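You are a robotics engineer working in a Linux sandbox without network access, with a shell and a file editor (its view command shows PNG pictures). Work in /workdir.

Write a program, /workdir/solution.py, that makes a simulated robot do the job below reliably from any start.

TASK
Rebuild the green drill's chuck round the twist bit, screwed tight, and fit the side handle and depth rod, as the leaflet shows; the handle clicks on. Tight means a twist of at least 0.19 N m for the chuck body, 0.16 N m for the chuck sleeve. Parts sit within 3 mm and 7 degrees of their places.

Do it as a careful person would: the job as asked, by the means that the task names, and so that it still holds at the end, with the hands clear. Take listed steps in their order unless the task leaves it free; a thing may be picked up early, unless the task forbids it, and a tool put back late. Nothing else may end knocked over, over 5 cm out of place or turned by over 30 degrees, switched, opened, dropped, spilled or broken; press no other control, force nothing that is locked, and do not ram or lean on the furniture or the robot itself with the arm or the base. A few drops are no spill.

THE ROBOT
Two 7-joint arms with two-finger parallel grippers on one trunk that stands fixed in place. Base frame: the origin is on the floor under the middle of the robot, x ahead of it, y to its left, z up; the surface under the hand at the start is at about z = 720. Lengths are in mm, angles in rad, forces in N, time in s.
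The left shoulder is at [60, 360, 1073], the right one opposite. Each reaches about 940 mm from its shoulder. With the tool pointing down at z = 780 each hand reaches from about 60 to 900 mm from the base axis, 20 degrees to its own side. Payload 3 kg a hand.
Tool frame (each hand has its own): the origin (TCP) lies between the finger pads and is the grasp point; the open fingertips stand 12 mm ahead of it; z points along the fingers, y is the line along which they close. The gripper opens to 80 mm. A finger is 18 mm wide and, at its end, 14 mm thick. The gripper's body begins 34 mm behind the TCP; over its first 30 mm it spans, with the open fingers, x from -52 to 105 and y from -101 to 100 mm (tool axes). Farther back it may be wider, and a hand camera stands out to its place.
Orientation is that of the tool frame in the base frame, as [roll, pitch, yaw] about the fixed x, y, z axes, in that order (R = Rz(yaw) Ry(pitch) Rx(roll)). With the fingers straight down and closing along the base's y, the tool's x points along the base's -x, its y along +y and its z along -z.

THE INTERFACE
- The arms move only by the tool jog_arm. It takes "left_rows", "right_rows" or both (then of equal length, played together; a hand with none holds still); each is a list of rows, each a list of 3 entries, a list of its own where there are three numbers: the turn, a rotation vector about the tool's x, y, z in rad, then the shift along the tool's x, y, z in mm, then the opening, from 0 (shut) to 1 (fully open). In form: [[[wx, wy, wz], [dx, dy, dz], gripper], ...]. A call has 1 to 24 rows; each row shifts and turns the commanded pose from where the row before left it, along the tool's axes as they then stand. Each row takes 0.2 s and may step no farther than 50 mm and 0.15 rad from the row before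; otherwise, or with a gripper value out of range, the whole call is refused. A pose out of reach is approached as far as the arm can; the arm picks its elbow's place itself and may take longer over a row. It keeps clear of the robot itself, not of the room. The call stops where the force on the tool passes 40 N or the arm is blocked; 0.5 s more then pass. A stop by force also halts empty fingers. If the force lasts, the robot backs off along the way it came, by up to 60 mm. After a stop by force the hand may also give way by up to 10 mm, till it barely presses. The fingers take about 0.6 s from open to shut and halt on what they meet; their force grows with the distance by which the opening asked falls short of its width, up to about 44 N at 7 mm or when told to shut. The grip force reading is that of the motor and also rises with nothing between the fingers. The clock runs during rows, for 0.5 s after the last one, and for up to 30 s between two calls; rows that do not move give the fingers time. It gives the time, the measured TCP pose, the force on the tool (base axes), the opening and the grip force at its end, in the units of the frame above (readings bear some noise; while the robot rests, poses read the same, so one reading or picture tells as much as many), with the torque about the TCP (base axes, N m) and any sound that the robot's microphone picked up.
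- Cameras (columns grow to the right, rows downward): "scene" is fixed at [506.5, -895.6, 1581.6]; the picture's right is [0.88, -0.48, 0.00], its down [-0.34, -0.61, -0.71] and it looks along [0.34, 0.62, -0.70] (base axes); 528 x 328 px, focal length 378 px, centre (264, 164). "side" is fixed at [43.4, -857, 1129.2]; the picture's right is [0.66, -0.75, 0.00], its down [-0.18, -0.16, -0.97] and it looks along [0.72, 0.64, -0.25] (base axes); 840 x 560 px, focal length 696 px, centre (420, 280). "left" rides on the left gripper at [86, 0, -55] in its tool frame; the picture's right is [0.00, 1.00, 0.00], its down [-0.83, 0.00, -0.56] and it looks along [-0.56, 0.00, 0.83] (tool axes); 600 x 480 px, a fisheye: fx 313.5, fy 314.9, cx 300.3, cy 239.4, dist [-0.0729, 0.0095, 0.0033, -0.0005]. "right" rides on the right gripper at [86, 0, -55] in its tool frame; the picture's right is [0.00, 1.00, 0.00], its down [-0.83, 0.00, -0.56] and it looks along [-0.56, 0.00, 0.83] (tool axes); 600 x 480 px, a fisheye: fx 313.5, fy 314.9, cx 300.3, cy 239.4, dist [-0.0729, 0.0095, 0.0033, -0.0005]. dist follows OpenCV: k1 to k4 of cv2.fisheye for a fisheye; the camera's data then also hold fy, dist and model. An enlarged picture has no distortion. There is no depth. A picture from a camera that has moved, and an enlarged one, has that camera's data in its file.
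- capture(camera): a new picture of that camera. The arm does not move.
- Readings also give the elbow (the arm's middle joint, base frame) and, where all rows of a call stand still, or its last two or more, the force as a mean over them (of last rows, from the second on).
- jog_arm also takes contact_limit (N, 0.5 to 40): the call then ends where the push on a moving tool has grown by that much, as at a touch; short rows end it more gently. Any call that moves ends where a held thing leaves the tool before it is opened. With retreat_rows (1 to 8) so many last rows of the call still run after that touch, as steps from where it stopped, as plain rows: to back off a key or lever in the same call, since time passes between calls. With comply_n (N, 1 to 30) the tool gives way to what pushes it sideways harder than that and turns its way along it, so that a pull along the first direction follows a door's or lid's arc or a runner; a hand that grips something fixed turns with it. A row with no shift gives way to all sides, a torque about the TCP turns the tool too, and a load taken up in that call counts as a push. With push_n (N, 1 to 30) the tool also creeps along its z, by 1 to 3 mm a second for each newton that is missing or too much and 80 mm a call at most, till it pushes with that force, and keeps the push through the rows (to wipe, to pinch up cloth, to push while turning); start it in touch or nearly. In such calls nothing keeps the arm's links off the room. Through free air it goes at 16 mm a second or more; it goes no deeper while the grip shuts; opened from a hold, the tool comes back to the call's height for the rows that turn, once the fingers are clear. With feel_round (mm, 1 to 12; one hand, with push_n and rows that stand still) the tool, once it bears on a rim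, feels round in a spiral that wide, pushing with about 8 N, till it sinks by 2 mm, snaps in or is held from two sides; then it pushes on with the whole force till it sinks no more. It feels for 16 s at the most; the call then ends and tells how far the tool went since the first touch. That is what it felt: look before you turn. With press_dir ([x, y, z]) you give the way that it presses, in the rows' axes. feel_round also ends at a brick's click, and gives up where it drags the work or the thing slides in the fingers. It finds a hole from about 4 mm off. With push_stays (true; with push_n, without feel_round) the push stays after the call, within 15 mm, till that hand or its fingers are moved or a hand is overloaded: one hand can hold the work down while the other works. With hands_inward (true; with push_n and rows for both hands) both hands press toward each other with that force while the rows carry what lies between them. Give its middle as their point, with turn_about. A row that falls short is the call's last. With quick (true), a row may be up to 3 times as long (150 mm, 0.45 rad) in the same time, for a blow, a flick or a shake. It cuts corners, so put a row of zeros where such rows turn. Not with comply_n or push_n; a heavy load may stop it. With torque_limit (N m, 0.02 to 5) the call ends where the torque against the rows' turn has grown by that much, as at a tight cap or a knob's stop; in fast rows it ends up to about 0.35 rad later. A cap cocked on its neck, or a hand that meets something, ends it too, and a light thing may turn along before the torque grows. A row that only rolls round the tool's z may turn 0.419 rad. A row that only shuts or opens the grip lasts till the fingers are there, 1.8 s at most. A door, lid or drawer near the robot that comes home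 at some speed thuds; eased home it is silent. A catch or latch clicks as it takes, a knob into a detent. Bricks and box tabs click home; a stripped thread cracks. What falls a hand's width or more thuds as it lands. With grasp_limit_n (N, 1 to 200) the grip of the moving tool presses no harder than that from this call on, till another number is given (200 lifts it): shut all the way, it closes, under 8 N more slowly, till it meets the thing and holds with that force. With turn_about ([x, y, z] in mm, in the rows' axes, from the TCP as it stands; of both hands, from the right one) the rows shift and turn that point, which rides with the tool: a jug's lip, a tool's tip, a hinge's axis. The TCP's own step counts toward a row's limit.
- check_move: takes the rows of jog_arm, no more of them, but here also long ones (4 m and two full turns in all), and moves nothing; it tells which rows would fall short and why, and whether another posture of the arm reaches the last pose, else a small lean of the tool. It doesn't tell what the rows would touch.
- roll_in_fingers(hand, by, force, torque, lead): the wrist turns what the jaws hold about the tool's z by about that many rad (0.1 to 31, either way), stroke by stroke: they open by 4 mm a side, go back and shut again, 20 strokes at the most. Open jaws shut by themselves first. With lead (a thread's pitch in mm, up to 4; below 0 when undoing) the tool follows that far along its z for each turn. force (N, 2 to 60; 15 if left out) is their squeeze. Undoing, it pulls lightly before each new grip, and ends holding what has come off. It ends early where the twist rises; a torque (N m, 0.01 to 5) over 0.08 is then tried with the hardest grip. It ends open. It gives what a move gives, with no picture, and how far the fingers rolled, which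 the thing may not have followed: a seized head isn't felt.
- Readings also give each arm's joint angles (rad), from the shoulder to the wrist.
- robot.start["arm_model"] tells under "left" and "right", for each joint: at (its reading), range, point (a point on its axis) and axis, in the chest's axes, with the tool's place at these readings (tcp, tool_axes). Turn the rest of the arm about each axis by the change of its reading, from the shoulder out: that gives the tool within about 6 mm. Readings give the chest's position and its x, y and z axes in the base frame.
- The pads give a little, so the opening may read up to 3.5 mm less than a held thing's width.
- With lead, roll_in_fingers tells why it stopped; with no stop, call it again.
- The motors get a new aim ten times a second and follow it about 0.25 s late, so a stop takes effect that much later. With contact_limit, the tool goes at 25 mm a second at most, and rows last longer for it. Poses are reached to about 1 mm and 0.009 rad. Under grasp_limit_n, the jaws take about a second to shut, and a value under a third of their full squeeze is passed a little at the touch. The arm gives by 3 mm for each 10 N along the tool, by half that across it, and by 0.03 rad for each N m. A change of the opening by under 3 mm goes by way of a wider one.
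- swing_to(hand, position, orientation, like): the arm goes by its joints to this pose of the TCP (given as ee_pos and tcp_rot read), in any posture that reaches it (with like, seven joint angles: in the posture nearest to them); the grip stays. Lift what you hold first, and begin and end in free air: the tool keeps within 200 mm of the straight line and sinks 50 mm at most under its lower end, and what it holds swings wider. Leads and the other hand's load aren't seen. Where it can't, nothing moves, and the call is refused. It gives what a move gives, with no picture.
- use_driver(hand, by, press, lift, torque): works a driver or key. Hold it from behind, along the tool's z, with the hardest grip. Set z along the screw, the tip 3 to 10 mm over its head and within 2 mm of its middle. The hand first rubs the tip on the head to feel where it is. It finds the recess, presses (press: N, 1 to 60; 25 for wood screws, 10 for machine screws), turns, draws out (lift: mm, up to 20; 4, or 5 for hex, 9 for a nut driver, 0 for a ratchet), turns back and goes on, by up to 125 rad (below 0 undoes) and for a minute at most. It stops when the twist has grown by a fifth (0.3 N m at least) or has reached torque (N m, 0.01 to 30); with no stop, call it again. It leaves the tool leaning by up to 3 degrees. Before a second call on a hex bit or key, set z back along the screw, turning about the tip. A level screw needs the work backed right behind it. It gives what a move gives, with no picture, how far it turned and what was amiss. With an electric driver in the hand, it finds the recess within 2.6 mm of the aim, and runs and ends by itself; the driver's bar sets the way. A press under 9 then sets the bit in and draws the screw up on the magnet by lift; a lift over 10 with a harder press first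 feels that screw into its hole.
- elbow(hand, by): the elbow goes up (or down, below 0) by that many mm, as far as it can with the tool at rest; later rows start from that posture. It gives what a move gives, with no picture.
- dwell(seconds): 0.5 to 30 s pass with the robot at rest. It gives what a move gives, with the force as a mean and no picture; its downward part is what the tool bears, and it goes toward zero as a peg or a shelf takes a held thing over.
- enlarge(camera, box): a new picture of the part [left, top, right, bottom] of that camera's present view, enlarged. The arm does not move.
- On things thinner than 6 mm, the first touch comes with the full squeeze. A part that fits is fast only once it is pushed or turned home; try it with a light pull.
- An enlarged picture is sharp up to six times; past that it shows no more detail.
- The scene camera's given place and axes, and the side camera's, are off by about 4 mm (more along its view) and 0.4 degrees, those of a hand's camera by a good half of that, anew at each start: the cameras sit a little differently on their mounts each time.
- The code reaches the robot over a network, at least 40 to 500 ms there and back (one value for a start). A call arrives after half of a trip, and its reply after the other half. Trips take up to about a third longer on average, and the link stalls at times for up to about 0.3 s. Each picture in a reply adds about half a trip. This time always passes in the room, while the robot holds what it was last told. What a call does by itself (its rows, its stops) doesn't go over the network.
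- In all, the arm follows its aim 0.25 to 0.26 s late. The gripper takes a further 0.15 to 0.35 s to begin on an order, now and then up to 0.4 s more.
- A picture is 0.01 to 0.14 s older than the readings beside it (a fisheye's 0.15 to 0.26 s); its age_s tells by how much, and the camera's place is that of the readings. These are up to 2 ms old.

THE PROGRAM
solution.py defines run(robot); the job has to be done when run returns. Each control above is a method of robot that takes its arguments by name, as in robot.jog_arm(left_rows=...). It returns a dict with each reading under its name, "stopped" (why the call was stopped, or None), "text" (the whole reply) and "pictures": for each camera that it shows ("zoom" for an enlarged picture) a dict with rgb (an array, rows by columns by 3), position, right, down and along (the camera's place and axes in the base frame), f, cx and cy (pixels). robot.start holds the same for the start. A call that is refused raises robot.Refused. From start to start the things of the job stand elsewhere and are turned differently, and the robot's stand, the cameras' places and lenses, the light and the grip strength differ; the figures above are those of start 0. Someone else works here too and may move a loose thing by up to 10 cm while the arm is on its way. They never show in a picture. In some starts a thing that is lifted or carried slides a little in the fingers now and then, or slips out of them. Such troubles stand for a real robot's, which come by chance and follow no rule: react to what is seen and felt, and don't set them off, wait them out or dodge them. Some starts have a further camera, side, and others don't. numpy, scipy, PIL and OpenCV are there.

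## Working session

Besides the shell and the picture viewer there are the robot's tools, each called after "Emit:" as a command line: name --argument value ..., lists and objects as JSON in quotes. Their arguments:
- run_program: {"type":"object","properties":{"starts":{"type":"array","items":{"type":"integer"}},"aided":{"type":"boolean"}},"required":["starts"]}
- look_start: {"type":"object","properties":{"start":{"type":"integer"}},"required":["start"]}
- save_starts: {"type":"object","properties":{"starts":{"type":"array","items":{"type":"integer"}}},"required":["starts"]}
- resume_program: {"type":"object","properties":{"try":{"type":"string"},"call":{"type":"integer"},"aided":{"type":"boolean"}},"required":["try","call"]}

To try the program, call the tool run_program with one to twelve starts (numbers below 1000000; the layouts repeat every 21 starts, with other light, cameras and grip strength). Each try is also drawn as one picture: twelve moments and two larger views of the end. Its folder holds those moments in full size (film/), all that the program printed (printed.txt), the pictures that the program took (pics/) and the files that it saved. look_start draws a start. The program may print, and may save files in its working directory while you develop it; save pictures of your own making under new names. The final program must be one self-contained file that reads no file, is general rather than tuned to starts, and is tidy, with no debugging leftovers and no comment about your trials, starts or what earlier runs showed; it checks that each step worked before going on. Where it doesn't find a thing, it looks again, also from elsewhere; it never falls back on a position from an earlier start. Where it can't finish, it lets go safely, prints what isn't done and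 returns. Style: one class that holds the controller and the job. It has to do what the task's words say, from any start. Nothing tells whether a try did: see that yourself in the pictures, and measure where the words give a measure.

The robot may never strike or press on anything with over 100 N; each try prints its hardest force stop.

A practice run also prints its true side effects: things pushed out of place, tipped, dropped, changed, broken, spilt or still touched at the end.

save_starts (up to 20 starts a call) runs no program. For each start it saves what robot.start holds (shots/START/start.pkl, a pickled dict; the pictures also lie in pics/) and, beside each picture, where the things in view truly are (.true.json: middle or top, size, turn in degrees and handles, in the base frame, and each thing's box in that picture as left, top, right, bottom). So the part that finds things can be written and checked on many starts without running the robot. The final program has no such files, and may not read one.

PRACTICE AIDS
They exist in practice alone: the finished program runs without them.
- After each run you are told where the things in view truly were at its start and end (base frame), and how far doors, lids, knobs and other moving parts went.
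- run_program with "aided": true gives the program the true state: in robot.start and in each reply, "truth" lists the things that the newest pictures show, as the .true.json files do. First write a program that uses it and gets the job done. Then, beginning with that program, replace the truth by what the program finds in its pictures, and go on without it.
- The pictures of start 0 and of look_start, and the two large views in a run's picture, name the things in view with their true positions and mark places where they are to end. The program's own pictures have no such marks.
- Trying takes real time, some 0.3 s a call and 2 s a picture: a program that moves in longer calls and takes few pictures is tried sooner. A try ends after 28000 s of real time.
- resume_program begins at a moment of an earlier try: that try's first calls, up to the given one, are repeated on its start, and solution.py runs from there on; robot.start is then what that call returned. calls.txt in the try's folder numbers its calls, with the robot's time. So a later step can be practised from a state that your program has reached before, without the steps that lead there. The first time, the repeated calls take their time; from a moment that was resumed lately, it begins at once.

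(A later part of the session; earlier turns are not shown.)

```bash
cd /workdir; tail -c +28900 a.py
```

```text
30):
        q = np.clip(q, lo, hi)
        R, p, axes, points = np.tile(np.eye(3), (len(q), 1, 1)), np.tile(chest, (len(q), 1)), [], []
        for i, (axis, point) in enumerate(zip(np.array(model['axis']), np.array(model['point']))):
            axes.append(R @ axis)
            points.append(R @ point + p)
            R = R @ Rot.from_rotvec(np.outer(q[:, i] - model['at'][i], axis)).as_matrix()
            p = points[-1] - R @ point
        tcp, axes, points = R @ model['tcp'] + p, np.stack(axes, 1), np.stack(points, 1)
        turn = poses[:, :3, :3] @ np.array(model['tool_axes']) @ R.transpose(0, 2, 1)
        miss = np.c_[(poses[:, :3, 3] - tcp) / 300, Rot.from_matrix(turn).as_rotvec()][..., None]
        reached = np.linalg.norm(miss[..., 0], axis=1) < 0.004
        if reached.all():
            break
        J = np.concatenate([np.cross(axes, tcp[:, None] - points) / 300, axes], 2)
        pull = (J @ miss)[..., 0]
        J = J * ~((q <= lo) & (pull < 0) | (q >= hi) & (pull > 0))[..., None]
        step = (J @ np.linalg.solve(J.transpose(0, 2, 1) @ J + 1e-3 * np.eye(6), miss))[..., 0]
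        q = q + step / np.maximum(1, abs(step).max(1, keepdims=True) / 0.3)
    spare = np.maximum(np.minimum(q - lo, hi - q)[:, [3, 5, 6]].min(1), 0)
    return np.where(reached, spare, -1.0), points


def skin(solids, step):
    """Points on the surface of convex solids, about step apart."""
    found = []
    for solid in solids:
        for a, b, c in solid[ConvexHull(solid).simplices]:
            n = int(np.linalg.norm([b - a, c - a], axis=1).max() / step) + 2
            s, t = np.array(np.triu_indices(n + 1)) / n
            found.append(a + np.outer(s, b - a) + np.outer(1 - t, c - a))
    X = np.vstack(found)
    return X[np.unique(np.round(X / step), axis=0, return_index=True)[1]]


def distance(T, boxes, points):
    """The least distance, up to 25 mm, from boxes that ride at T to the points; below 0 if one is inside."""
    X = apply(inv(T), points)
    X = X[((X > boxes.min((0, 1)) - 25) & (X < boxes.max((0, 1)) + 25)).all(1), None]
    beyond = np.maximum(boxes[:, 0] - X, X - boxes[:, 1])
    return np.sqrt((np.maximum(beyond, 0) ** 2).sum(2).min(initial=625)) or beyond.max(2).min()


def lowest(T, boxes):
    """The height of the lowest corner of boxes that ride at T."""
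    return T[2, 3] + (boxes * T[2, :3]).min(1).sum(1).min()


def room(T, boxes, points):
    """The room that boxes have at T among the points and over the table, which they may come nearer to."""
    return min(max(0, distance(T, boxes, points)), LEAST_ROOM + (lowest(T, boxes) - TABLE) / 2.5)


def cheapest_route(nodes, length, cost):
    """The cheapest chain from the first node to the second. A leg is costed only once it looks worth it."""
    weight = np.array([[length(a, b) for b in nodes] for a in nodes])
    costed = set()
    while True:
        total, before = shortest_path(weight, indices=1, return_predecessors=True)
        if np.isinf(total[0]):
            return None
        chain = [0]
        while chain[-1] != 1:
            chain.append(before[chain[-1]])
        legs = set(zip(chain, chain[1:])) - costed
        if not legs:
            return [nodes[i] for i in chain[1:]]
        for i, k in legs:
            weight[i, k] = weight[k, i] = weight[i, k] + cost(nodes[i], nodes[k])
            costed |= {(i, k), (k, i)}


# ---------------------------------------------------------------- the parts

def grips(point, width, leans=(0,), yaws=(0, 180), back=PAD, final=False, rest=pose()):
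    """Ways to grip a part from above when it lies as in rest. With a final one it can be put in its place."""
    return [Record(pose=inv(rest) @ tool_at(apply(rest, point), yaw * DEG, lean * DEG, back), width=width, final=final,
                   rough=False) for yaw in yaws for lean in leans]


def resting(form, up):
    """The pose of a part on the table with its direction up upward, its length along x and its middle over the origin."""
    T = pose(turn=swing(np.array(up) / np.linalg.norm(up), UP))
    T = upright(yaw=-np.arctan2(*T[1::-1, form.long_axis].round(6))) @ T
    return shifted(T, (*-apply(T, form.middle)[:2], TABLE - apply(T, form.points)[:, 2].min()))


def headings(part, P, notches=1.0):
    """The angles in degrees, so many notches apart, by which a part at the pose P can be turned to look different."""
    return [0] if part.round and abs(P[2, 2]) > 0.9 else np.arange(0, 360, notches * part.notch)


def tips_at(p, yaw, lean):
    """A tool pose with the fingertips' lowest edge just over the point p."""
    T = tool_at((0, 0, 0), yaw * DEG, lean * DEG)
    return shifted(T, p + 0.3 * UP - apply(T, (8.5 * np.sign(lean), 0, 12.3)))


def low_grips(rest, point, width, final=False):
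    """Grips on a thin part that lies in the pose rest: the fingertips reach the table beside the point."""
    poses = [inv(rest) @ tips_at((*apply(rest, point)[:2], TABLE), yaw, lean)
             for yaw in (0, 180) for lean in (-52, -30, 0, 30)]
    return [Record(pose=T, width=width, final=final and T[2, 2] < 0.1, rough=False) for T in poses]


def by_pads_only(choice, points):
    """The grips with which only the pads touch a part."""
    return [grip for grip in choice if distance(grip.pose, hand_boxes(grip.width)[2:], points) > 2]


def rough_grips(part):
    """Grips from all sides on a part as it lies. It may turn between the fingers as they shut."""
    X, found = apply(part.pose, part.skin), []
    foot = X[:, 2].min() + 1.2 * (X[:, 2].min() > TABLE + 2 * RACK_HEIGHT)
    along = np.eye(3)[part.form.long_axis] * part.form.size
    for share, yaw, lean in product((0, -0.3, 0.3), range(0, 360, 20), (-50, -25, 0, 30)):
        point = apply(part.pose, part.form.middle + share * along)
        T = max(tips_at((*point[:2], foot), yaw, lean), tool_at(point, yaw * DEG, lean * DEG), key=lambda T: T[2, 3])
        between = apply(inv(T), X)
        width = 2 * abs(between[abs(between[:, 0]) < 14, 1]).max()
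        if width < 66 and not (share and part.round and not part.long):
            found.append(Record(pose=inv(part.pose) @ T, width=width, final=False, rough=True))
    return by_pads_only(found, part.skin)


def new_part(name, form, choice, rests, stands=()):
    """rests: how it may come to lie; stands: how else it can be set down.

    A part's pose is None while it is held or lost; depth is how far it must rise to come out of a hole."""
    points, is_round, is_long = skin(form.solids, 4), form is not HANDLE and form is not JAW, form.size > 60
    return Record(name=name, form=form, skin=points, boxes=np.array([(s.min(0), s.max(0)) for s in form.solids]),
                  grips=by_pads_only(choice, points), rests=rests, stands=[*rests, *stands], round=is_round, long=is_long,
                  notch=6 if is_long else 24, spins=[upright(yaw=a * DEG) for a in range(0, 360, 10 if is_round else 360)],
                  pose=None, depth=0.0, hole=None, seat=None, last_seen=None, lost_at=[])


def new_parts():
    """The handle, the chuck body, the three jaws, the bit, the sleeve and the rod."""
    handle_rests = [resting(HANDLE, up) for up in (UP, (0, 0.26, -1), (0, -0.26, -1))]
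    handle = grips((0, 0, 12.5), 57.5, yaws=(180, 160, 200), final=True)
    handle += grips((0, 0, 13), 57.5, (-25, 25), final=True) + grips((0, 0, 12.5), 57.5, yaws=(130, 230, 50, -50))
    handle += grips((-62, 0, 16), 30, (-29, 0, 19)) + grips((-118, 0, 16), 30, (-45, 0, 30))
    for rest in handle_rests[1:]:
        handle += grips((-75, 0, 15), 30, (-28, 0, 18), rest=rest)
    body_rests = [resting(BODY, up) for up in (UP, (1, 0, -0.175), -UP)]
    body = grips((0, 0, 23.5), 30.5, (0, 48), [0], final=True)
    body += grips((0, 0, 23.5), 30.5, (-45, -25, 25, -100, 100, -70, 70), [0]) + grips((0, 0, 5), 38.8, (130, 180, -130), [0])
    sleeve_rests = [resting(SLEEVE, up) for up in (UP, (1, 0, 0), -UP)]
    sleeve = grips((0, 0, 15), 42.5, [-52], [0], 6, True) + grips((0, 0, 16), 42.5, [38], [0], 6)
    sleeve += grips((0, 0, 14), 42.5, (-30, 0, 30, -90, 90, 130, 180, -130), [0])
    jaw_rests = [resting(JAW, up) for up in (UP, (0, 1, 0), (0, -1, 0), (-1, 0, 0), (1, 0, 0.135))]
    jaw = grips((3, 0, 21.5), 6, final=True) + grips((4.5, 0, 22.5), 6, (-15, -8, 8, 15), final=True)
    jaw += grips((-0.9, 0, 21), 9.8, (-12, 0, 12), (90, 270))
    for rest, width in zip(jaw_rests[1:], (9.8, 9.8, 6, 6)):
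        jaw += low_grips(rest, (-0.9, 0, 16.5), width)
    bit_rest, rod_rest = resting(BIT, (1, 0, 0)), resting(ROD, (1, 0, -0.055))
    bit = grips((0, 0, 72), 6, (35, 42, 50), [0], final=True) + low_grips(bit_rest, (0, 0, 66), 6, final=True)
    rod = grips((0, 0, 114), 6, (38, 45, 52), [0], final=True) + low_grips(rod_rest, (0, 0, 106), 6, final=True)
    return [new_part('side handle', HANDLE, handle, handle_rests, [resting(HANDLE, (1, 0, 0))]),
            new_part('chuck body', BODY, body, body_rests), *[new_part('chuck jaw', JAW, jaw, jaw_rests) for _ in range(3)],
            new_part('twist bit', BIT, bit, [bit_rest]), new_part('chuck sleeve', SLEEVE, sleeve, sleeve_rests),
            new_part('depth rod', ROD, rod, [rod_rest])]
```

```bash
cd /workdir; head -c 29000 b.py
```

```text
# ---------------------------------------------------------------- the robot at work

MOUNT = pose((85.5, 0, -55), [[0, -0.8268, -0.5624], [1, 0, 0], [0, -0.5624, 0.8268]])
HAND_SKIN = skin([block(*box) for box in hand_boxes(10)], 14)
OTHER = {'right': 'left', 'left': 'right'}
HOME = {hand: tool_at((480, -380 * side, 1030)) for hand, side in SIDE.items()}
LOOKOUTS = [('right', tool_at((540, -330, 1060))), ('left', tool_at((540, 220, 1060))),
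            ('right', tool_at((830, -290, 1020), 95 * DEG)), ('right', tool_at((580, -100, 1040))),
            ('left', tool_at((760, 190, 1020), -70 * DEG)), ('right', tool_at((660, -480, 1000))),
            ('left', tool_at((600, 330, 1000)))]
DETOURS = [(0, 0, 45), (0, 0, 130), (0, 0, 240), (-60, 0, 0), (-150, 0, 0), (-70, 0, 70), (-150, 0, 130), (-150, 0, 270)]


class Job:
    """Drives both arms through the job. A step that goes wrong raises RuntimeError and is tried again."""

    def __init__(self, robot):
        self.robot = robot
        self.state = dict(robot.start)
        self.at_rest = False
        self.opening = dict.fromkeys(SIDE, 80.0)
        self.mount = dict.fromkeys(SIDE, MOUNT)
        self.parts = new_parts()
        self.handle, self.body, *self.jaws, self.bit, self.sleeve, self.rod = self.parts
        self.held = self.drill = self.rack = None
        self.heard = ''
        self.bulk, self.fixtures = [], np.zeros((1, 3))
        self.troubles, self.chance = [], np.random.default_rng(0)

    # ------------------------------------------------------------ moving

    def call(self, control, **arguments):
        """Calls a control and keeps its readings; notices when the held part is lost."""
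        reply = getattr(self.robot, control)(**arguments)
        self.state.update(reply)
        self.heard += reply.get('heard') or ''
        self.at_rest = control in ('dwell', 'capture', 'enlarge')
        held = self.held
        if held and ('left the tool' in (reply.get('stopped') or '') or self.width(held.hand) < 2.5):
            self.lose(held.part, self.tool(held.hand) @ held.hold, 'slipped out of the fingers')
        return reply

    def lose(self, part, P, how):
        """Notes that a part is no longer at the pose P, and ends the step."""
        part.last_seen, part.pose, part.depth = apply(P, part.form.middle), None, 0
        part.lost_at.append(part.last_seen)
        self.held = None
        raise RuntimeError(f'the {part.name} {how}')

    def tool(self, hand):
        return pose(self.state[hand + '_ee_pos'], Rot.from_euler('xyz', self.state[hand + '_tcp_rot']).as_matrix())

    def width(self, hand):
        return self.state[hand + '_width']

    def jog(self, hand, steps, **options):
        """Moves by steps in the tool's own frame. Returns why it stopped, if a stop was asked for."""
        rows = [[Rot.from_matrix(D[:3, :3]).as_rotvec().tolist(), D[:3, 3].tolist(), self.opening[hand] / 80]
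                for D in steps]
        for i in range(0, len(rows), 24):
            stopped = self.call('jog_arm', **{hand + '_rows': rows[i:i + 24]}, **options)['stopped']
            if stopped and not options:
                raise RuntimeError(f'the {hand} hand met something')
            if stopped:
                return stopped
        return None

    def play(self, hand, poses, **options):
        return self.jog(hand, [inv(A) @ B for A, B in zip([self.tool(hand), *poses], poses)], **options)

    def go(self, hand, goal, step=10.0, **options):
        return self.play(hand, line(hand, self.tool(hand), goal, step, 0.06), **options)

    def lift(self, hand, by):
        self.go(hand, self.within_reach(hand, raised(self.tool(hand), by)), 8)

    def settle(self, hand, goal, within=0.6):
        """Goes to a near pose, and corrects what the joints' friction leaves over."""
        for _ in range(4):
            T = self.tool(hand)
            far, askew = gap(T, goal)
            if np.linalg.norm((T - goal)[:2, 3]) < within and far < 2 and askew < 0.5 * DEG:
                break
            if self.go(hand, shifted(goal, 0.4 * (T - goal)[:3, 3]) if far < 2.5 else goal, 5, contact_limit=8):
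                break

    def grip(self, hand, width, squeeze=200):
        self.opening[hand] = min(width, 80.0)
        self.jog(hand, [pose()], grasp_limit_n=squeeze)
        return self.width(hand)

    def press(self, hand, force, **options):
        self.jog(hand, [pose()] * 4, push_n=force, press_dir=(-self.tool(hand)[2, :3]).tolist(), **options)

    def obstacles(self, but=None):
        """Points on all things but one part. What that part lies on is drawn lower, as the fingers may reach it."""
        standing = [part for part in self.parts if part.pose is not None and part is not but]
        X = np.vstack([self.fixtures, *[apply(part.pose, part.skin) for part in standing]])
        if but and but.pose is not None:
            X[abs(X[:, 2] + 1 - apply(but.pose, but.skin)[:, 2].min()) < 1.5, 2] -= LEAST_ROOM
        return X

    def arm_points(self, hand):
        """Points on a hand, on its load and round its forearm."""
        T = self.tool(hand)
        forearm = np.linspace(apply(T, (0, 0, -207)), self.state[hand + '_elbow'], 20)
        load = [apply(T @ self.held.hold, self.held.part.skin)] if self.held and self.held.hand == hand else []
        return np.vstack([apply(T, HAND_SKIN), *load, *[forearm + by for by in 55 * np.vstack([np.eye(3), -np.eye(3)])]])

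    def whim(self):
        """A random cost that grows with the troubles of this step, so that a fresh try goes another way."""
        return min(len(self.troubles), 3) * self.chance.random()

    def ground(self, X):
        """How far over the table a thing would lie at the points X: more on the two boards, nan past the edge."""
        height = np.where(apply(inv(self.drill), X)[..., 1] > TABLE_EDGE, 0, np.nan)
        for P, board in ((self.drill, PLATE), (self.rack, RACK_BULK)):
            at = apply(inv(P), X)[..., :2]
            height[((at > board[0, :2]) & (at < board[-1, :2])).all(-1)] = np.ptp(board[:, 2])
        return height

    def off_lane(self, P, part):
        """The shift that brings a part at the pose P over the open strip of the table."""
        return (LANE - apply(inv(self.drill) @ P, part.form.middle)[1]) * self.drill[:3, 1]

    def shoulder(self, hand):
        return np.array(self.robot.start['arm_model'][hand]['point'][0])

    def postures(self, hand, poses):
        return postures(self.robot.start['arm_model'][hand], self.state['chest position'], hand, poses)

    def reachable(self, hand, poses):
        """The tool poses, each leaned away from the shoulder if the arm would not reach it otherwise."""
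        out = (np.array(poses)[:, :3, 3] - self.shoulder(hand)) * (1, 1, 0)
        axes = np.cross(out, UP) / np.linalg.norm(out, axis=1, keepdims=True)
        leaned = np.array([[turned(T, T[:3, 3], a * DEG * axis) for a in (0, 3, 6, 10, 15)] for T, axis in zip(poses, axes)])
        good = self.postures(hand, np.vstack(leaned))[0].reshape(len(poses), -1) > 0.1
        return list(leaned[np.arange(len(poses)), good.argmax(1)])

    def within_reach(self, hand, T):
        return self.reachable(hand, [T])[0]

    def clearance(self, hand, poses, width, points, laden=True):
        """The room round the arm and its load at each tool pose (-1: out of reach), and the joints' spare."""
        spare, joints = self.postures(hand, poses)
        rooms, boxes, tree = np.full(len(poses), -1.0), hand_boxes(width), cKDTree(points[::3])
        for i in np.flatnonzero(spare >= 0):
            arm = np.vstack([np.linspace(joints[i, 4], end, 6) for end in (apply(poses[i], (0, 0, -207)), joints[i, 3])])
            rooms[i] = min(room(poses[i], boxes, points), max(0, tree.query(arm, distance_upper_bound=90)[0].min() - 62))
            if laden and self.held and self.held.hand == hand:
                rooms[i] = min(rooms[i], room(poses[i] @ self.held.hold, self.held.part.boxes, points))
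        return rooms, spare

    def travel(self, hand, goal, alone=True):
        """Goes to a pose by a route that keeps clear of everything; the other hand makes way first.

        A part is carried over the open table rather than over other things."""
        if alone:
            self.park(OTHER[hand])
        ends, points = [self.tool(hand), goal], np.vstack([self.obstacles(), self.arm_points(OTHER[hand])])
        held = self.held if self.held and self.held.hand == hand else None
        width = self.width(hand) if held else self.opening[hand]
        nodes = [shifted(T, by) for T in ends for by in (*DETOURS, -50 * T[:3, 2])]
        if held:
            nodes += [shifted(T, self.off_lane(T @ held.hold, held.part) + by * UP) for T in ends for by in (0, 45)]
        nodes = ends + self.reachable(hand, nodes)
        rooms = self.clearance(hand, nodes, width, points)[0]
        nodes = ends + [T for T, free in zip(nodes[2:], rooms[2:]) if free >= LEAST_ROOM]

        def length(A, B):
            d = split(hand, B) - split(hand, A)
            plain = 50 + max(np.linalg.norm(d[:3]), 300 * np.linalg.norm(d[3:]))
            if not held:
                return plain
            aside = np.linspace(*[self.off_lane(T @ held.hold, held.part) for T in (A, B)], 9)
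            return plain * (1 + 2 * np.clip(np.linalg.norm(aside, axis=1) / 40 - 1, 0, 1).mean())

        def cost(A, B):
            poses = line(hand, A, B, 14, 0.1)
            free = self.clearance(hand, poses, width, points)[0]
            wanted = [min(20, *(r + 0.15 * gap(T, end)[0] for r, end in zip(rooms, ends))) for T in poses]
            if free.min() < min(1, rooms[0]):
                return np.inf
            return 30 * np.maximum(wanted - free - 1, 0).sum()

        route = cheapest_route(nodes, length, cost)
        if route is None:
            raise RuntimeError(f'the {hand} hand has no free way')
        self.play(hand, [T for A, B in zip([ends[0], *route], route) for T in line(hand, A, B, 47, 0.14, eased=True)])
        far, askew = gap(self.tool(hand), goal)
        if far > 10 or askew > 4 * DEG:
            raise RuntimeError(f'the {hand} hand fell short of its aim')

    def park(self, hand):
        """Takes a hand home and lets its elbow come back to the middle."""
        if gap(self.tool(hand), HOME[hand])[0] > 15:
            self.travel(hand, HOME[hand], alone=False)
            if abs(self.state[hand + '_joint angles'][2]) > 0.3:
                self.call('swing_to', hand=hand, position=HOME[hand][:3, 3].tolist(), orientation=[np.pi, 0, np.pi],
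                          like=[0, -0.2, 0, 2.4, 0, 0.9, 0])

    # ------------------------------------------------------------ seeing

    def picture(self, hand, control, **arguments):
        if not self.at_rest:
            self.call('dwell', seconds=0.5)
        T = self.tool(hand)
        picture = self.call(control, camera=hand, **arguments)['pictures']['zoom' if arguments else hand]
        return view_of(picture, T @ self.mount[hand], [apply(T, s) for s in finger_solids(self.width(hand))])

    def zoom(self, hand, X, margin=6.0):
        """Enlarged views of the points X: one, or one of each end if they spread far."""
        lens = view_of(self.robot.start['pictures'][hand], self.tool(hand) @ self.mount[hand])
        uv = project(lens, X)
        along = uv[:, np.ptp(uv, axis=0).argmax()]
        along = along - along.min()
        groups = [uv] if along.max() < 220 else [uv[along < 0.42 * along.max()], uv[along > 0.58 * along.max()]]
        views = []
        for uv in groups:
            half = np.ptp(uv, axis=0).max() / 2 + margin * lens.f[0] / np.linalg.norm(X.mean(0) - lens.camera[:3, 3])
            half = np.clip(half, 45, 200)
            middle = np.clip((uv.min(0) + uv.max(0)) / 2, half, np.array(lens.log.shape[1::-1]) - half)
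            views.append(self.picture(hand, 'enlarge', box=[int(v) for v in (*(middle - half), *(middle + half))]))
        return views

    def calibrate(self, hand):
        """Finds how the hand's camera sits on its mount from the edges of the fingers."""
        for width in (56, 48, 64):
            fingers = [finger_edges(self.grip(hand, width), side) for side in (-1, 1)]
            T, form = self.tool(hand), shape(marks=fingers)
            views = [view for E in fingers for view in self.zoom(hand, apply(T, E[:, :3]))]
            for view in views:
                view.hiders = []
            guess = search(views, form, [T], 0.7, *(views[0].camera[:3, :3] * (5, 5, 10)).T)
            seen, share = fit(views, form, guess, [4] * 3 + [0.003] * 3, T, (1.5, 1, 0.6, 0.4, 0.3, 0.2, 0.2))
            if share > 0.55:
                self.mount[hand] = inv(seen) @ views[0].camera
                return
            self.go(hand, shifted(T, (-20, 0, 0)))
        raise RuntimeError(f"the {hand} hand's camera does not show its fingers")

    def measure(self, hand, form, P, span, yaws=(0,), height=0.3):
        """The pose of a thing that stands within span of the pose P, and how well it is borne out."""
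        X = apply(P, skin(form.solids, 5) if form.solids else form.points)
        views = self.zoom(hand, X[X[:, 2] > P[2, 3] + form.floor], span + 2)
        P = search_level(views, form, P, max(0.45, span / 11), span, yaws)
        return fit(views, form, P, (3, 3, height, 0, 0, 0.1 if len(yaws) > 1 else 0))

    def side_views(self, X, landmark, P):
        """The free hand's views of the held points X, along the line on which the fingers close.

        They are set right by a landmark at the pose P."""
        hand, T = OTHER[self.held.hand], self.tool(self.held.hand)
        aims = list(product(SIDE[hand] * np.arange(-30, 166, 15) * DEG, (150, 210)))
        poses = [tool_at(apply(upright(X.mean(0), yaw), (-back, 0, 90)), yaw, 25 * DEG) for yaw, back in aims]
        rooms, spare = self.clearance(hand, poses, 80, np.vstack([self.obstacles(), self.arm_points(self.held.hand)]))
        merit = [abs(upright(yaw=yaw)[:3, 0] @ T[:3, 1]) - back / 600 + 0.1 * self.whim() for yaw, back in aims]
        self.opening[hand] = 80.0
        self.travel(hand, poses[np.argmax(merit + 5 * ((rooms > 20) & (spare > 0.05)))], alone=False)
        views = self.zoom(hand, apply(P, landmark.points))
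        seen = search(views, landmark, [P], 0.6, 4 * views[0].camera[:3, 0], 4 * UP)
        seen, share = fit(views, landmark, seen, (3, 0.03, 3, 0, 0, 0), upright(P[:3, 3], yaw_of(views[0].camera)))
        views = self.zoom(hand, X, 20)
        for view in views:
            view.camera = shifted(view.camera, (P - seen)[:3, 3] * (share > 0.5))
            view.hiders += [apply(T, s) for s in finger_solids(self.width(self.held.hand))]
        return views

    def check_hold(self, *landmark):
        """Measures how the held part sits in the fingers; with a landmark, from the side as well."""
        held = self.held
        T = self.tool(held.hand)
        X = np.vstack([apply(raised(T @ held.hold, by), held.part.skin) for by in (0, -8)])
        views = (self.side_views(X, *landmark) if landmark else []) + self.zoom(held.hand, X, 9)
        held.hold = refit_hold(views, held.part, T, held.hold)

    def sightings(self, view, part, rests):
        """The poses in which a wide view may show a part, the likeliest first and no two at one place."""
        bulk = self.bulk + [apply(p.pose, s) for p in self.parts if p.pose is not None for s in p.form.solids]
        bulk += [apply(self.drill, lathe((7, -203), at=at)) for at in PLATE_SCREWS]
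        bulk += [apply(self.rack, lathe((6.5, 0), at=at[:2])) for at in HOLES + RACK_SCREWS]
        starts = [P for rest in rests for P in yawed(part.form, rest, headings(part, rest))]
        found = patches(view, part.form, starts, bulk, self.ground(CHART))
        places = np.array([apply(P, part.form.middle)[:2] for _, P in found]).reshape(-1, 2)
        merit = np.array([score for score, _ in found])
        if part.last_seen is not None:
            merit -= np.minimum(np.linalg.norm(places - part.last_seen[:2], axis=1), 250) / 700
        while np.isfinite(merit).any():
            best = merit.argmax()
            yield found[best][1]
            merit[np.linalg.norm(places - places[best], axis=1) < 10 + 0.3 * part.form.size] = -np.inf

    def spot(self, hand, part, view):
        """Looks for a part that stands upright in a wide view, which the hand has just taken."""
        for P in islice(self.sightings(view, part, part.rests[:1]), 3):
            P, share = self.measure(hand, part.form, P, 13, [0] if part.round else range(-8, 9, 2))
            if share > 0.6:
                part.pose = P
                return

    def near_views(self, X, margin):
        """Enlarged views of the points X from near, and from two sides if there is room."""
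        place, points, options = X.mean(0), self.obstacles(), []
        tree = cKDTree(points[np.linalg.norm(points - place, axis=1) > 22])
        for hand in SIDE:
            aims = list(product(SIDE[hand] * np.arange(-90, 181, 30) * DEG, (0, 60), (65, 130, 220)))
            poses = self.reachable(hand, [tool_at(apply(upright(place, yaw), (-back, 0, up)), yaw) for yaw, back, up in aims])
            for (yaw, back, up), T, free, spare in zip(aims, poses, *self.clearance(hand, poses, 80, points)):
                sight = np.linspace(apply(T @ MOUNT, (0, 0, 0)), place, 30)
                if free > 10 and spare > 0.05 and tree.query(sight)[0].min() > 7:
                    cost = up + back + 30 * abs(yaw) + 0.2 * abs(place[1] + 360 * SIDE[hand]) + 10 / spare
                    options.append(Record(hand=hand, pose=T, yaw=yaw, cost=cost))
        views = []
        for _ in range(min(2, len(options))):
            best = min(options, key=lambda option: option.cost)
            self.opening[best.hand] = 80.0
            self.travel(best.hand, best.pose)
            views += self.zoom(best.hand, X, margin)
            for option in options:
                option.cost += 300 * max(0, 1.2 - abs(wrap(option.yaw - best.yaw))) + 100 * (option.hand != best.hand)
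        return views

    def inspect(self, part, P):
        """Looks from near whether a part lies about at the pose P."""
        views = self.near_views(apply(P, part.skin), 20)
        for propped in (False, True)[:1 + part.long]:
            if views and part.pose is None:
                part.pose = recognise(views, part, P, propped)

    def look_into(self, part, nest):
        """Looks whether a part has dropped into its hole in the rack or onto its seat, and how deep."""
        X = apply(nest.pose, part.skin[part.skin[:, 2] > nest.hidden])
        views = self.near_views(np.vstack([X, X + min(nest.depth, 24) * UP]), 10)
        part.pose = nested(views, part, nest) if views else None
        if part.pose is not None:
            part.depth = max(1.0, nest.depth - (part.pose - nest.pose)[2, 3])
        elif part.form is JAW and nest is part.seat:
            self.inspect(part, raised(self.body.pose, BODY_TOP))

    def look_over(self, part, hand, T, tried):
        """Looks over the table from a lookout, then closely at the likeliest places not yet tried."""
        if self.clearance(hand, [T], 0, self.obstacles())[0][0] < 15:
            return
        self.opening[hand] = 0.0
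        self.travel(hand, T)
        for P in islice(self.sightings(self.picture(hand, 'capture'), part, part.rests), 2):
            place = apply(P, part.form.middle)
            if part.pose is None and all(np.linalg.norm(place - other) > 12 for other in tried):
                tried.append(place)
                self.inspect(part, P)

    def locate(self, part):
        """Looks for a part in one place after another, the nearest to where it was last seen first.

        A place where it was lost twice may hold a mere likeness of it, and is passed over for one round."""
        tried = [p for p in part.lost_at if (np.linalg.norm(part.lost_at - p, axis=1) < 8).sum() > 1]
        lookouts, near, far = LOOKOUTS[2:] + LOOKOUTS[:2], [], []
        if part.last_seen is not None:
            x, y, _ = part.last_seen
            lookouts = [('right' if y < 0 else 'left', tool_at((np.clip(x - 100, 500, 620), y, 930))), *LOOKOUTS]
            for nest in filter(None, (part.hole, part.seat)):
                off = np.linalg.norm((apply(nest.pose, part.form.middle) - part.last_seen)[:2])
                (near if off < 30 else far).append(partial(self.look_into, part, nest))
        for look in near + [partial(self.look_over, part, *lookout, tried) for lookout in lookouts] + far:
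            look()
            if part.pose is not None:
                return
        part.lost_at = []
        raise RuntimeError(f'the {part.name} is nowhere to be seen')

    def find_fixtures(self, views):
        """Finds the drill by its green, the rack by the rod's red stop, and the leaflet behind them."""
        near = strongest(views, TABLE + 50, (-1, 1, 0), 25)
        drill = search_level(views, DRILL, upright((*near[:2], TABLE + NOSE_HEIGHT)), 5, 90, range(0, 360, 5))
        drill, drill_share = fit(views, DRILL, drill, (5, 5, 0, 0, 0, 0.1), reaches=(5, 4, 3, 2))
        near = strongest(views[1:], TABLE + RACK_HEIGHT + 7, (1, -1, 0), 4)
        starts = [upright(near - 7 * UP, a * DEG) @ pose((-60, -25, 0)) for a in range(0, 360, 3)]
        rack = search(views[1:], RACK, starts, 2.5, (7, 0, 0), (0, 7, 0))
        rack, rack_share = fit(views[1:], RACK, rack, (3, 3, 0, 0, 0, 0.05), reaches=(3, 2, 2))
        if drill_share < 0.62 or rack_share < 0.65:
            return False
        scene = self.robot.start['pictures']['scene']
        scene = [view_of(scene, pose(scene['position'], np.transpose([scene[k] for k in ('right', 'down', 'along')])))]
        starts = [drill @ upright((200, 170, -NOSE_HEIGHT), a * DEG) for a in range(-24, 25, 4)]
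        leaflet = search(scene, LEAFLET, starts, 9, 350 * drill[:3, 0], 110 * drill[:3, 1])
        leaflet = fit(scene, LEAFLET, leaflet, (10, 10, 3, 0, 0, 0.1), reaches=(20, 12, 12))[0]
        self.drill, self.rack = drill, rack
        self.bulk = [apply(drill, s) for s in DRILL_BULK] + [apply(rack, BURR), apply(leaflet, LEAFLET_BULK)]
        boards = [apply(drill, PLATE) - 3 * UP, apply(rack, RACK_BULK) - 3 * UP]
        self.fixtures = np.vstack([skin(self.bulk[:-1] + boards, 6), skin(self.bulk[-1:], 12) - 12 * leaflet[:3, 1]])
        return True

    def look_closely(self, hand, name, form, P, height):
        """The exact pose of a fixture, from that height over it."""
        self.opening[hand] = 80.0
        for yaw in (0, 60, -45):
            self.travel(hand, self.within_reach(hand, tool_at(P[:3, 3] + height * UP, SIDE[hand] * yaw * DEG)))
            seen, share = self.measure(hand, form, P, 6, (0, -1, 1), height=0.5)
            if share > 0.55:
                return seen
        raise RuntimeError(f'the {name} is not to be seen from near')

    def survey(self):
        """Finds everything on the table."""
        for hand in SIDE:
            self.calibrate(hand)
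        for aside in ((0, 0, 0), (40, 70, -10), (-30, -70, 0)):
            views = []
            for hand, T in LOOKOUTS[:2]:
                self.opening[hand] = 0.0
                self.play(hand, line(hand, self.tool(hand), shifted(T, aside), 47, 0.14, eased=True))
                views.append(self.picture(hand, 'capture'))
            if self.find_fixtures(views):
                break
        else:
            raise RuntimeError('the drill and the rack are not to be seen')
        racked = list(zip([*self.jaws, self.bit, self.rod], HOLES))
        for part, hole in racked:
            part.pose, part.depth = self.rack @ pose(hole), -hole[2]
        for ((hand, _), view), part in product(zip(LOOKOUTS, views), self.parts):
            if part.pose is None:
                self.spot(hand, part, view)
        for part in self.parts:
            if part.pose is None:
                self.locate(part)
        self.rack = self.look_closely('left', 'rack', RACK, self.rack, 115)
        for part, hole in racked:
            part.pose = self.rack @ pose(hole)
            part.hole = Record(pose=part.pose, hidden=part.depth, depth=part.depth)
        self.drill = self.look_closely('right', "drill's spindle", NOSE, self.drill, 50)

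    # ------------------------------------------------------------ taking and carrying

    def ways(self, part, places, margin, rises, choice):
        """The grips out of choice that are within reach and have room on a part at each of the places."""
        points, found = self.obstacles(part), []
        for hand, grip in product(SIDE, choice):
            options = [(i, P @ spin) for (i, P), spin in product(enumerate(places), part.spins[:1 if grip.rough else None])]
            options = [(i, P) for i, P in options if (P @ grip.pose)[2, 2] < 0.1
                       and abs((P @ grip.pose)[2, 1]) < (0.1 if part.round else 0.35)]
            if options:
                poses = [raised(P @ grip.pose, by) for _, P in options for by in rises]
                checked = self.clearance(hand, poses, grip.width + margin, points, laden=False)
                rooms, spare = np.reshape(checked, (2, len(options), -1)).min(2)
                for (i, P), T, free, slack in zip(options, poses[::len(rises)], rooms, spare):
                    if free >= LEAST_ROOM and slack > 0.02:
                        cost = 3 / free + 0.05 / slack + 0.05 * abs(wrist_yaw(hand, T)) + T[2, 2] + 1
                        cost += 0.3 * self.whim() + grip.rough * grip.width / 50
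                        found.append(Record(hand=hand, grip=grip, key=(hand, id(grip)), index=i, place=P, cost=cost))
        return found

    def best_end(self, part, way, places, margin, rises):
        """The best of the places to which the hand and the grip of a way can bring a part, or None."""
        ends = [end for end in self.ways(part, places, margin, rises, [way.grip]) if end.hand == way.hand]
        return min(ends, key=lambda end: end.cost, default=None)

    def free_places(self, part, rests):
        """Poses in which a part can be set down in front of the drill, where both hands reach it."""
        tree = cKDTree(self.obstacles(part)[:, :2])
        spots = apply(self.drill, list(product(range(-300, 150, 25), (-130, -155, -180), [0]))) * (1, 1, 0)
        merit = np.minimum(tree.query(spots[:, :2])[0], 0.5 * part.form.size + 90) + [10 * self.whim() for _ in spots]
        spot = spots[np.argmax(merit - 0.2 * abs(spots[:, 1]) - 0.3 * abs(apply(inv(self.drill), spots)[:, 1] - LANE))]
        places = [shifted(P, spot) for rest in rests for P in yawed(part.form, rest, headings(part, rest, 30 / part.notch))]
        return [P for P in places if tree.query(apply(P, part.skin)[:, :2])[0].min() > 12
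                and apply(inv(self.drill) @ P, part.skin)[:, 1].min() > TABLE_EDGE + 15]

    def plan(self, part, goal):
        """The next grip on a part, if there is one, and where it leads: to the goal, or to the table on the way there."""
        rises = (0, *self.rises(part))
        picks = self.ways(part, [part.pose], 22, rises, part.grips)
        ends = self.ways(part, [goal], 10, (6, 18), [grip for grip in part.grips if grip.final])
        as_it_lies = resting(part.form, part.pose[2, :3])
        rests = [rest for rest in part.stands if rest[2, 2] > min(0.9, part.pose[2, 2] + 0.5)]
        rests += [as_it_lies] * int(part.pose[2, 2] < 0.9)
        stops = None
        for leg in range(4 if picks else 0):
            best = {way.key: way for way in sorted(ends, key=lambda way: -way.cost)}
            pairs = [(pick, best[pick.key]) for pick in picks if pick.key in best]
            if pairs:
                return *min(pairs, key=lambda pair: pair[0].cost + pair[1].cost), leg == 0
            stops = stops or self.ways(part, self.free_places(part, rests), 22, (0, 45), part.grips)
            onward = {}
            for way in stops:
                if way.key in best:
                    onward[way.index] = min(onward.get(way.index, np.inf), way.cost + best[way.key].cost)
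            ends = [Record(**{**vars(way), 'cost': way.cost + onward[way.index]}) for way in stops if way.index in onward]
        places = self.free_places(part, [as_it_lies])
        for pick in sorted(self.ways(part, [part.pose], 14, rises, rough_grips(part)), key=lambda way: way.cost):
            end = self.best_end(part, pick, places, 14, (2, 45))
            if end:
                return pick, end, False
        return None

    def way_out(self, part):
        """The level shift that brings a part, without meeting anything, to a more open place within easier reach."""
        points, X = self.obstacles(part), apply(part.pose, part.skin)[::3, :2]
        tree, least, found = cKDTree(points[:, :2]), min(2, distance(part.pose, part.boxes, points)) - 1.5, {}
        for yaw in np.arange(0, 360, 10) * DEG:
            for length in range(0, 201, 10):
      
```

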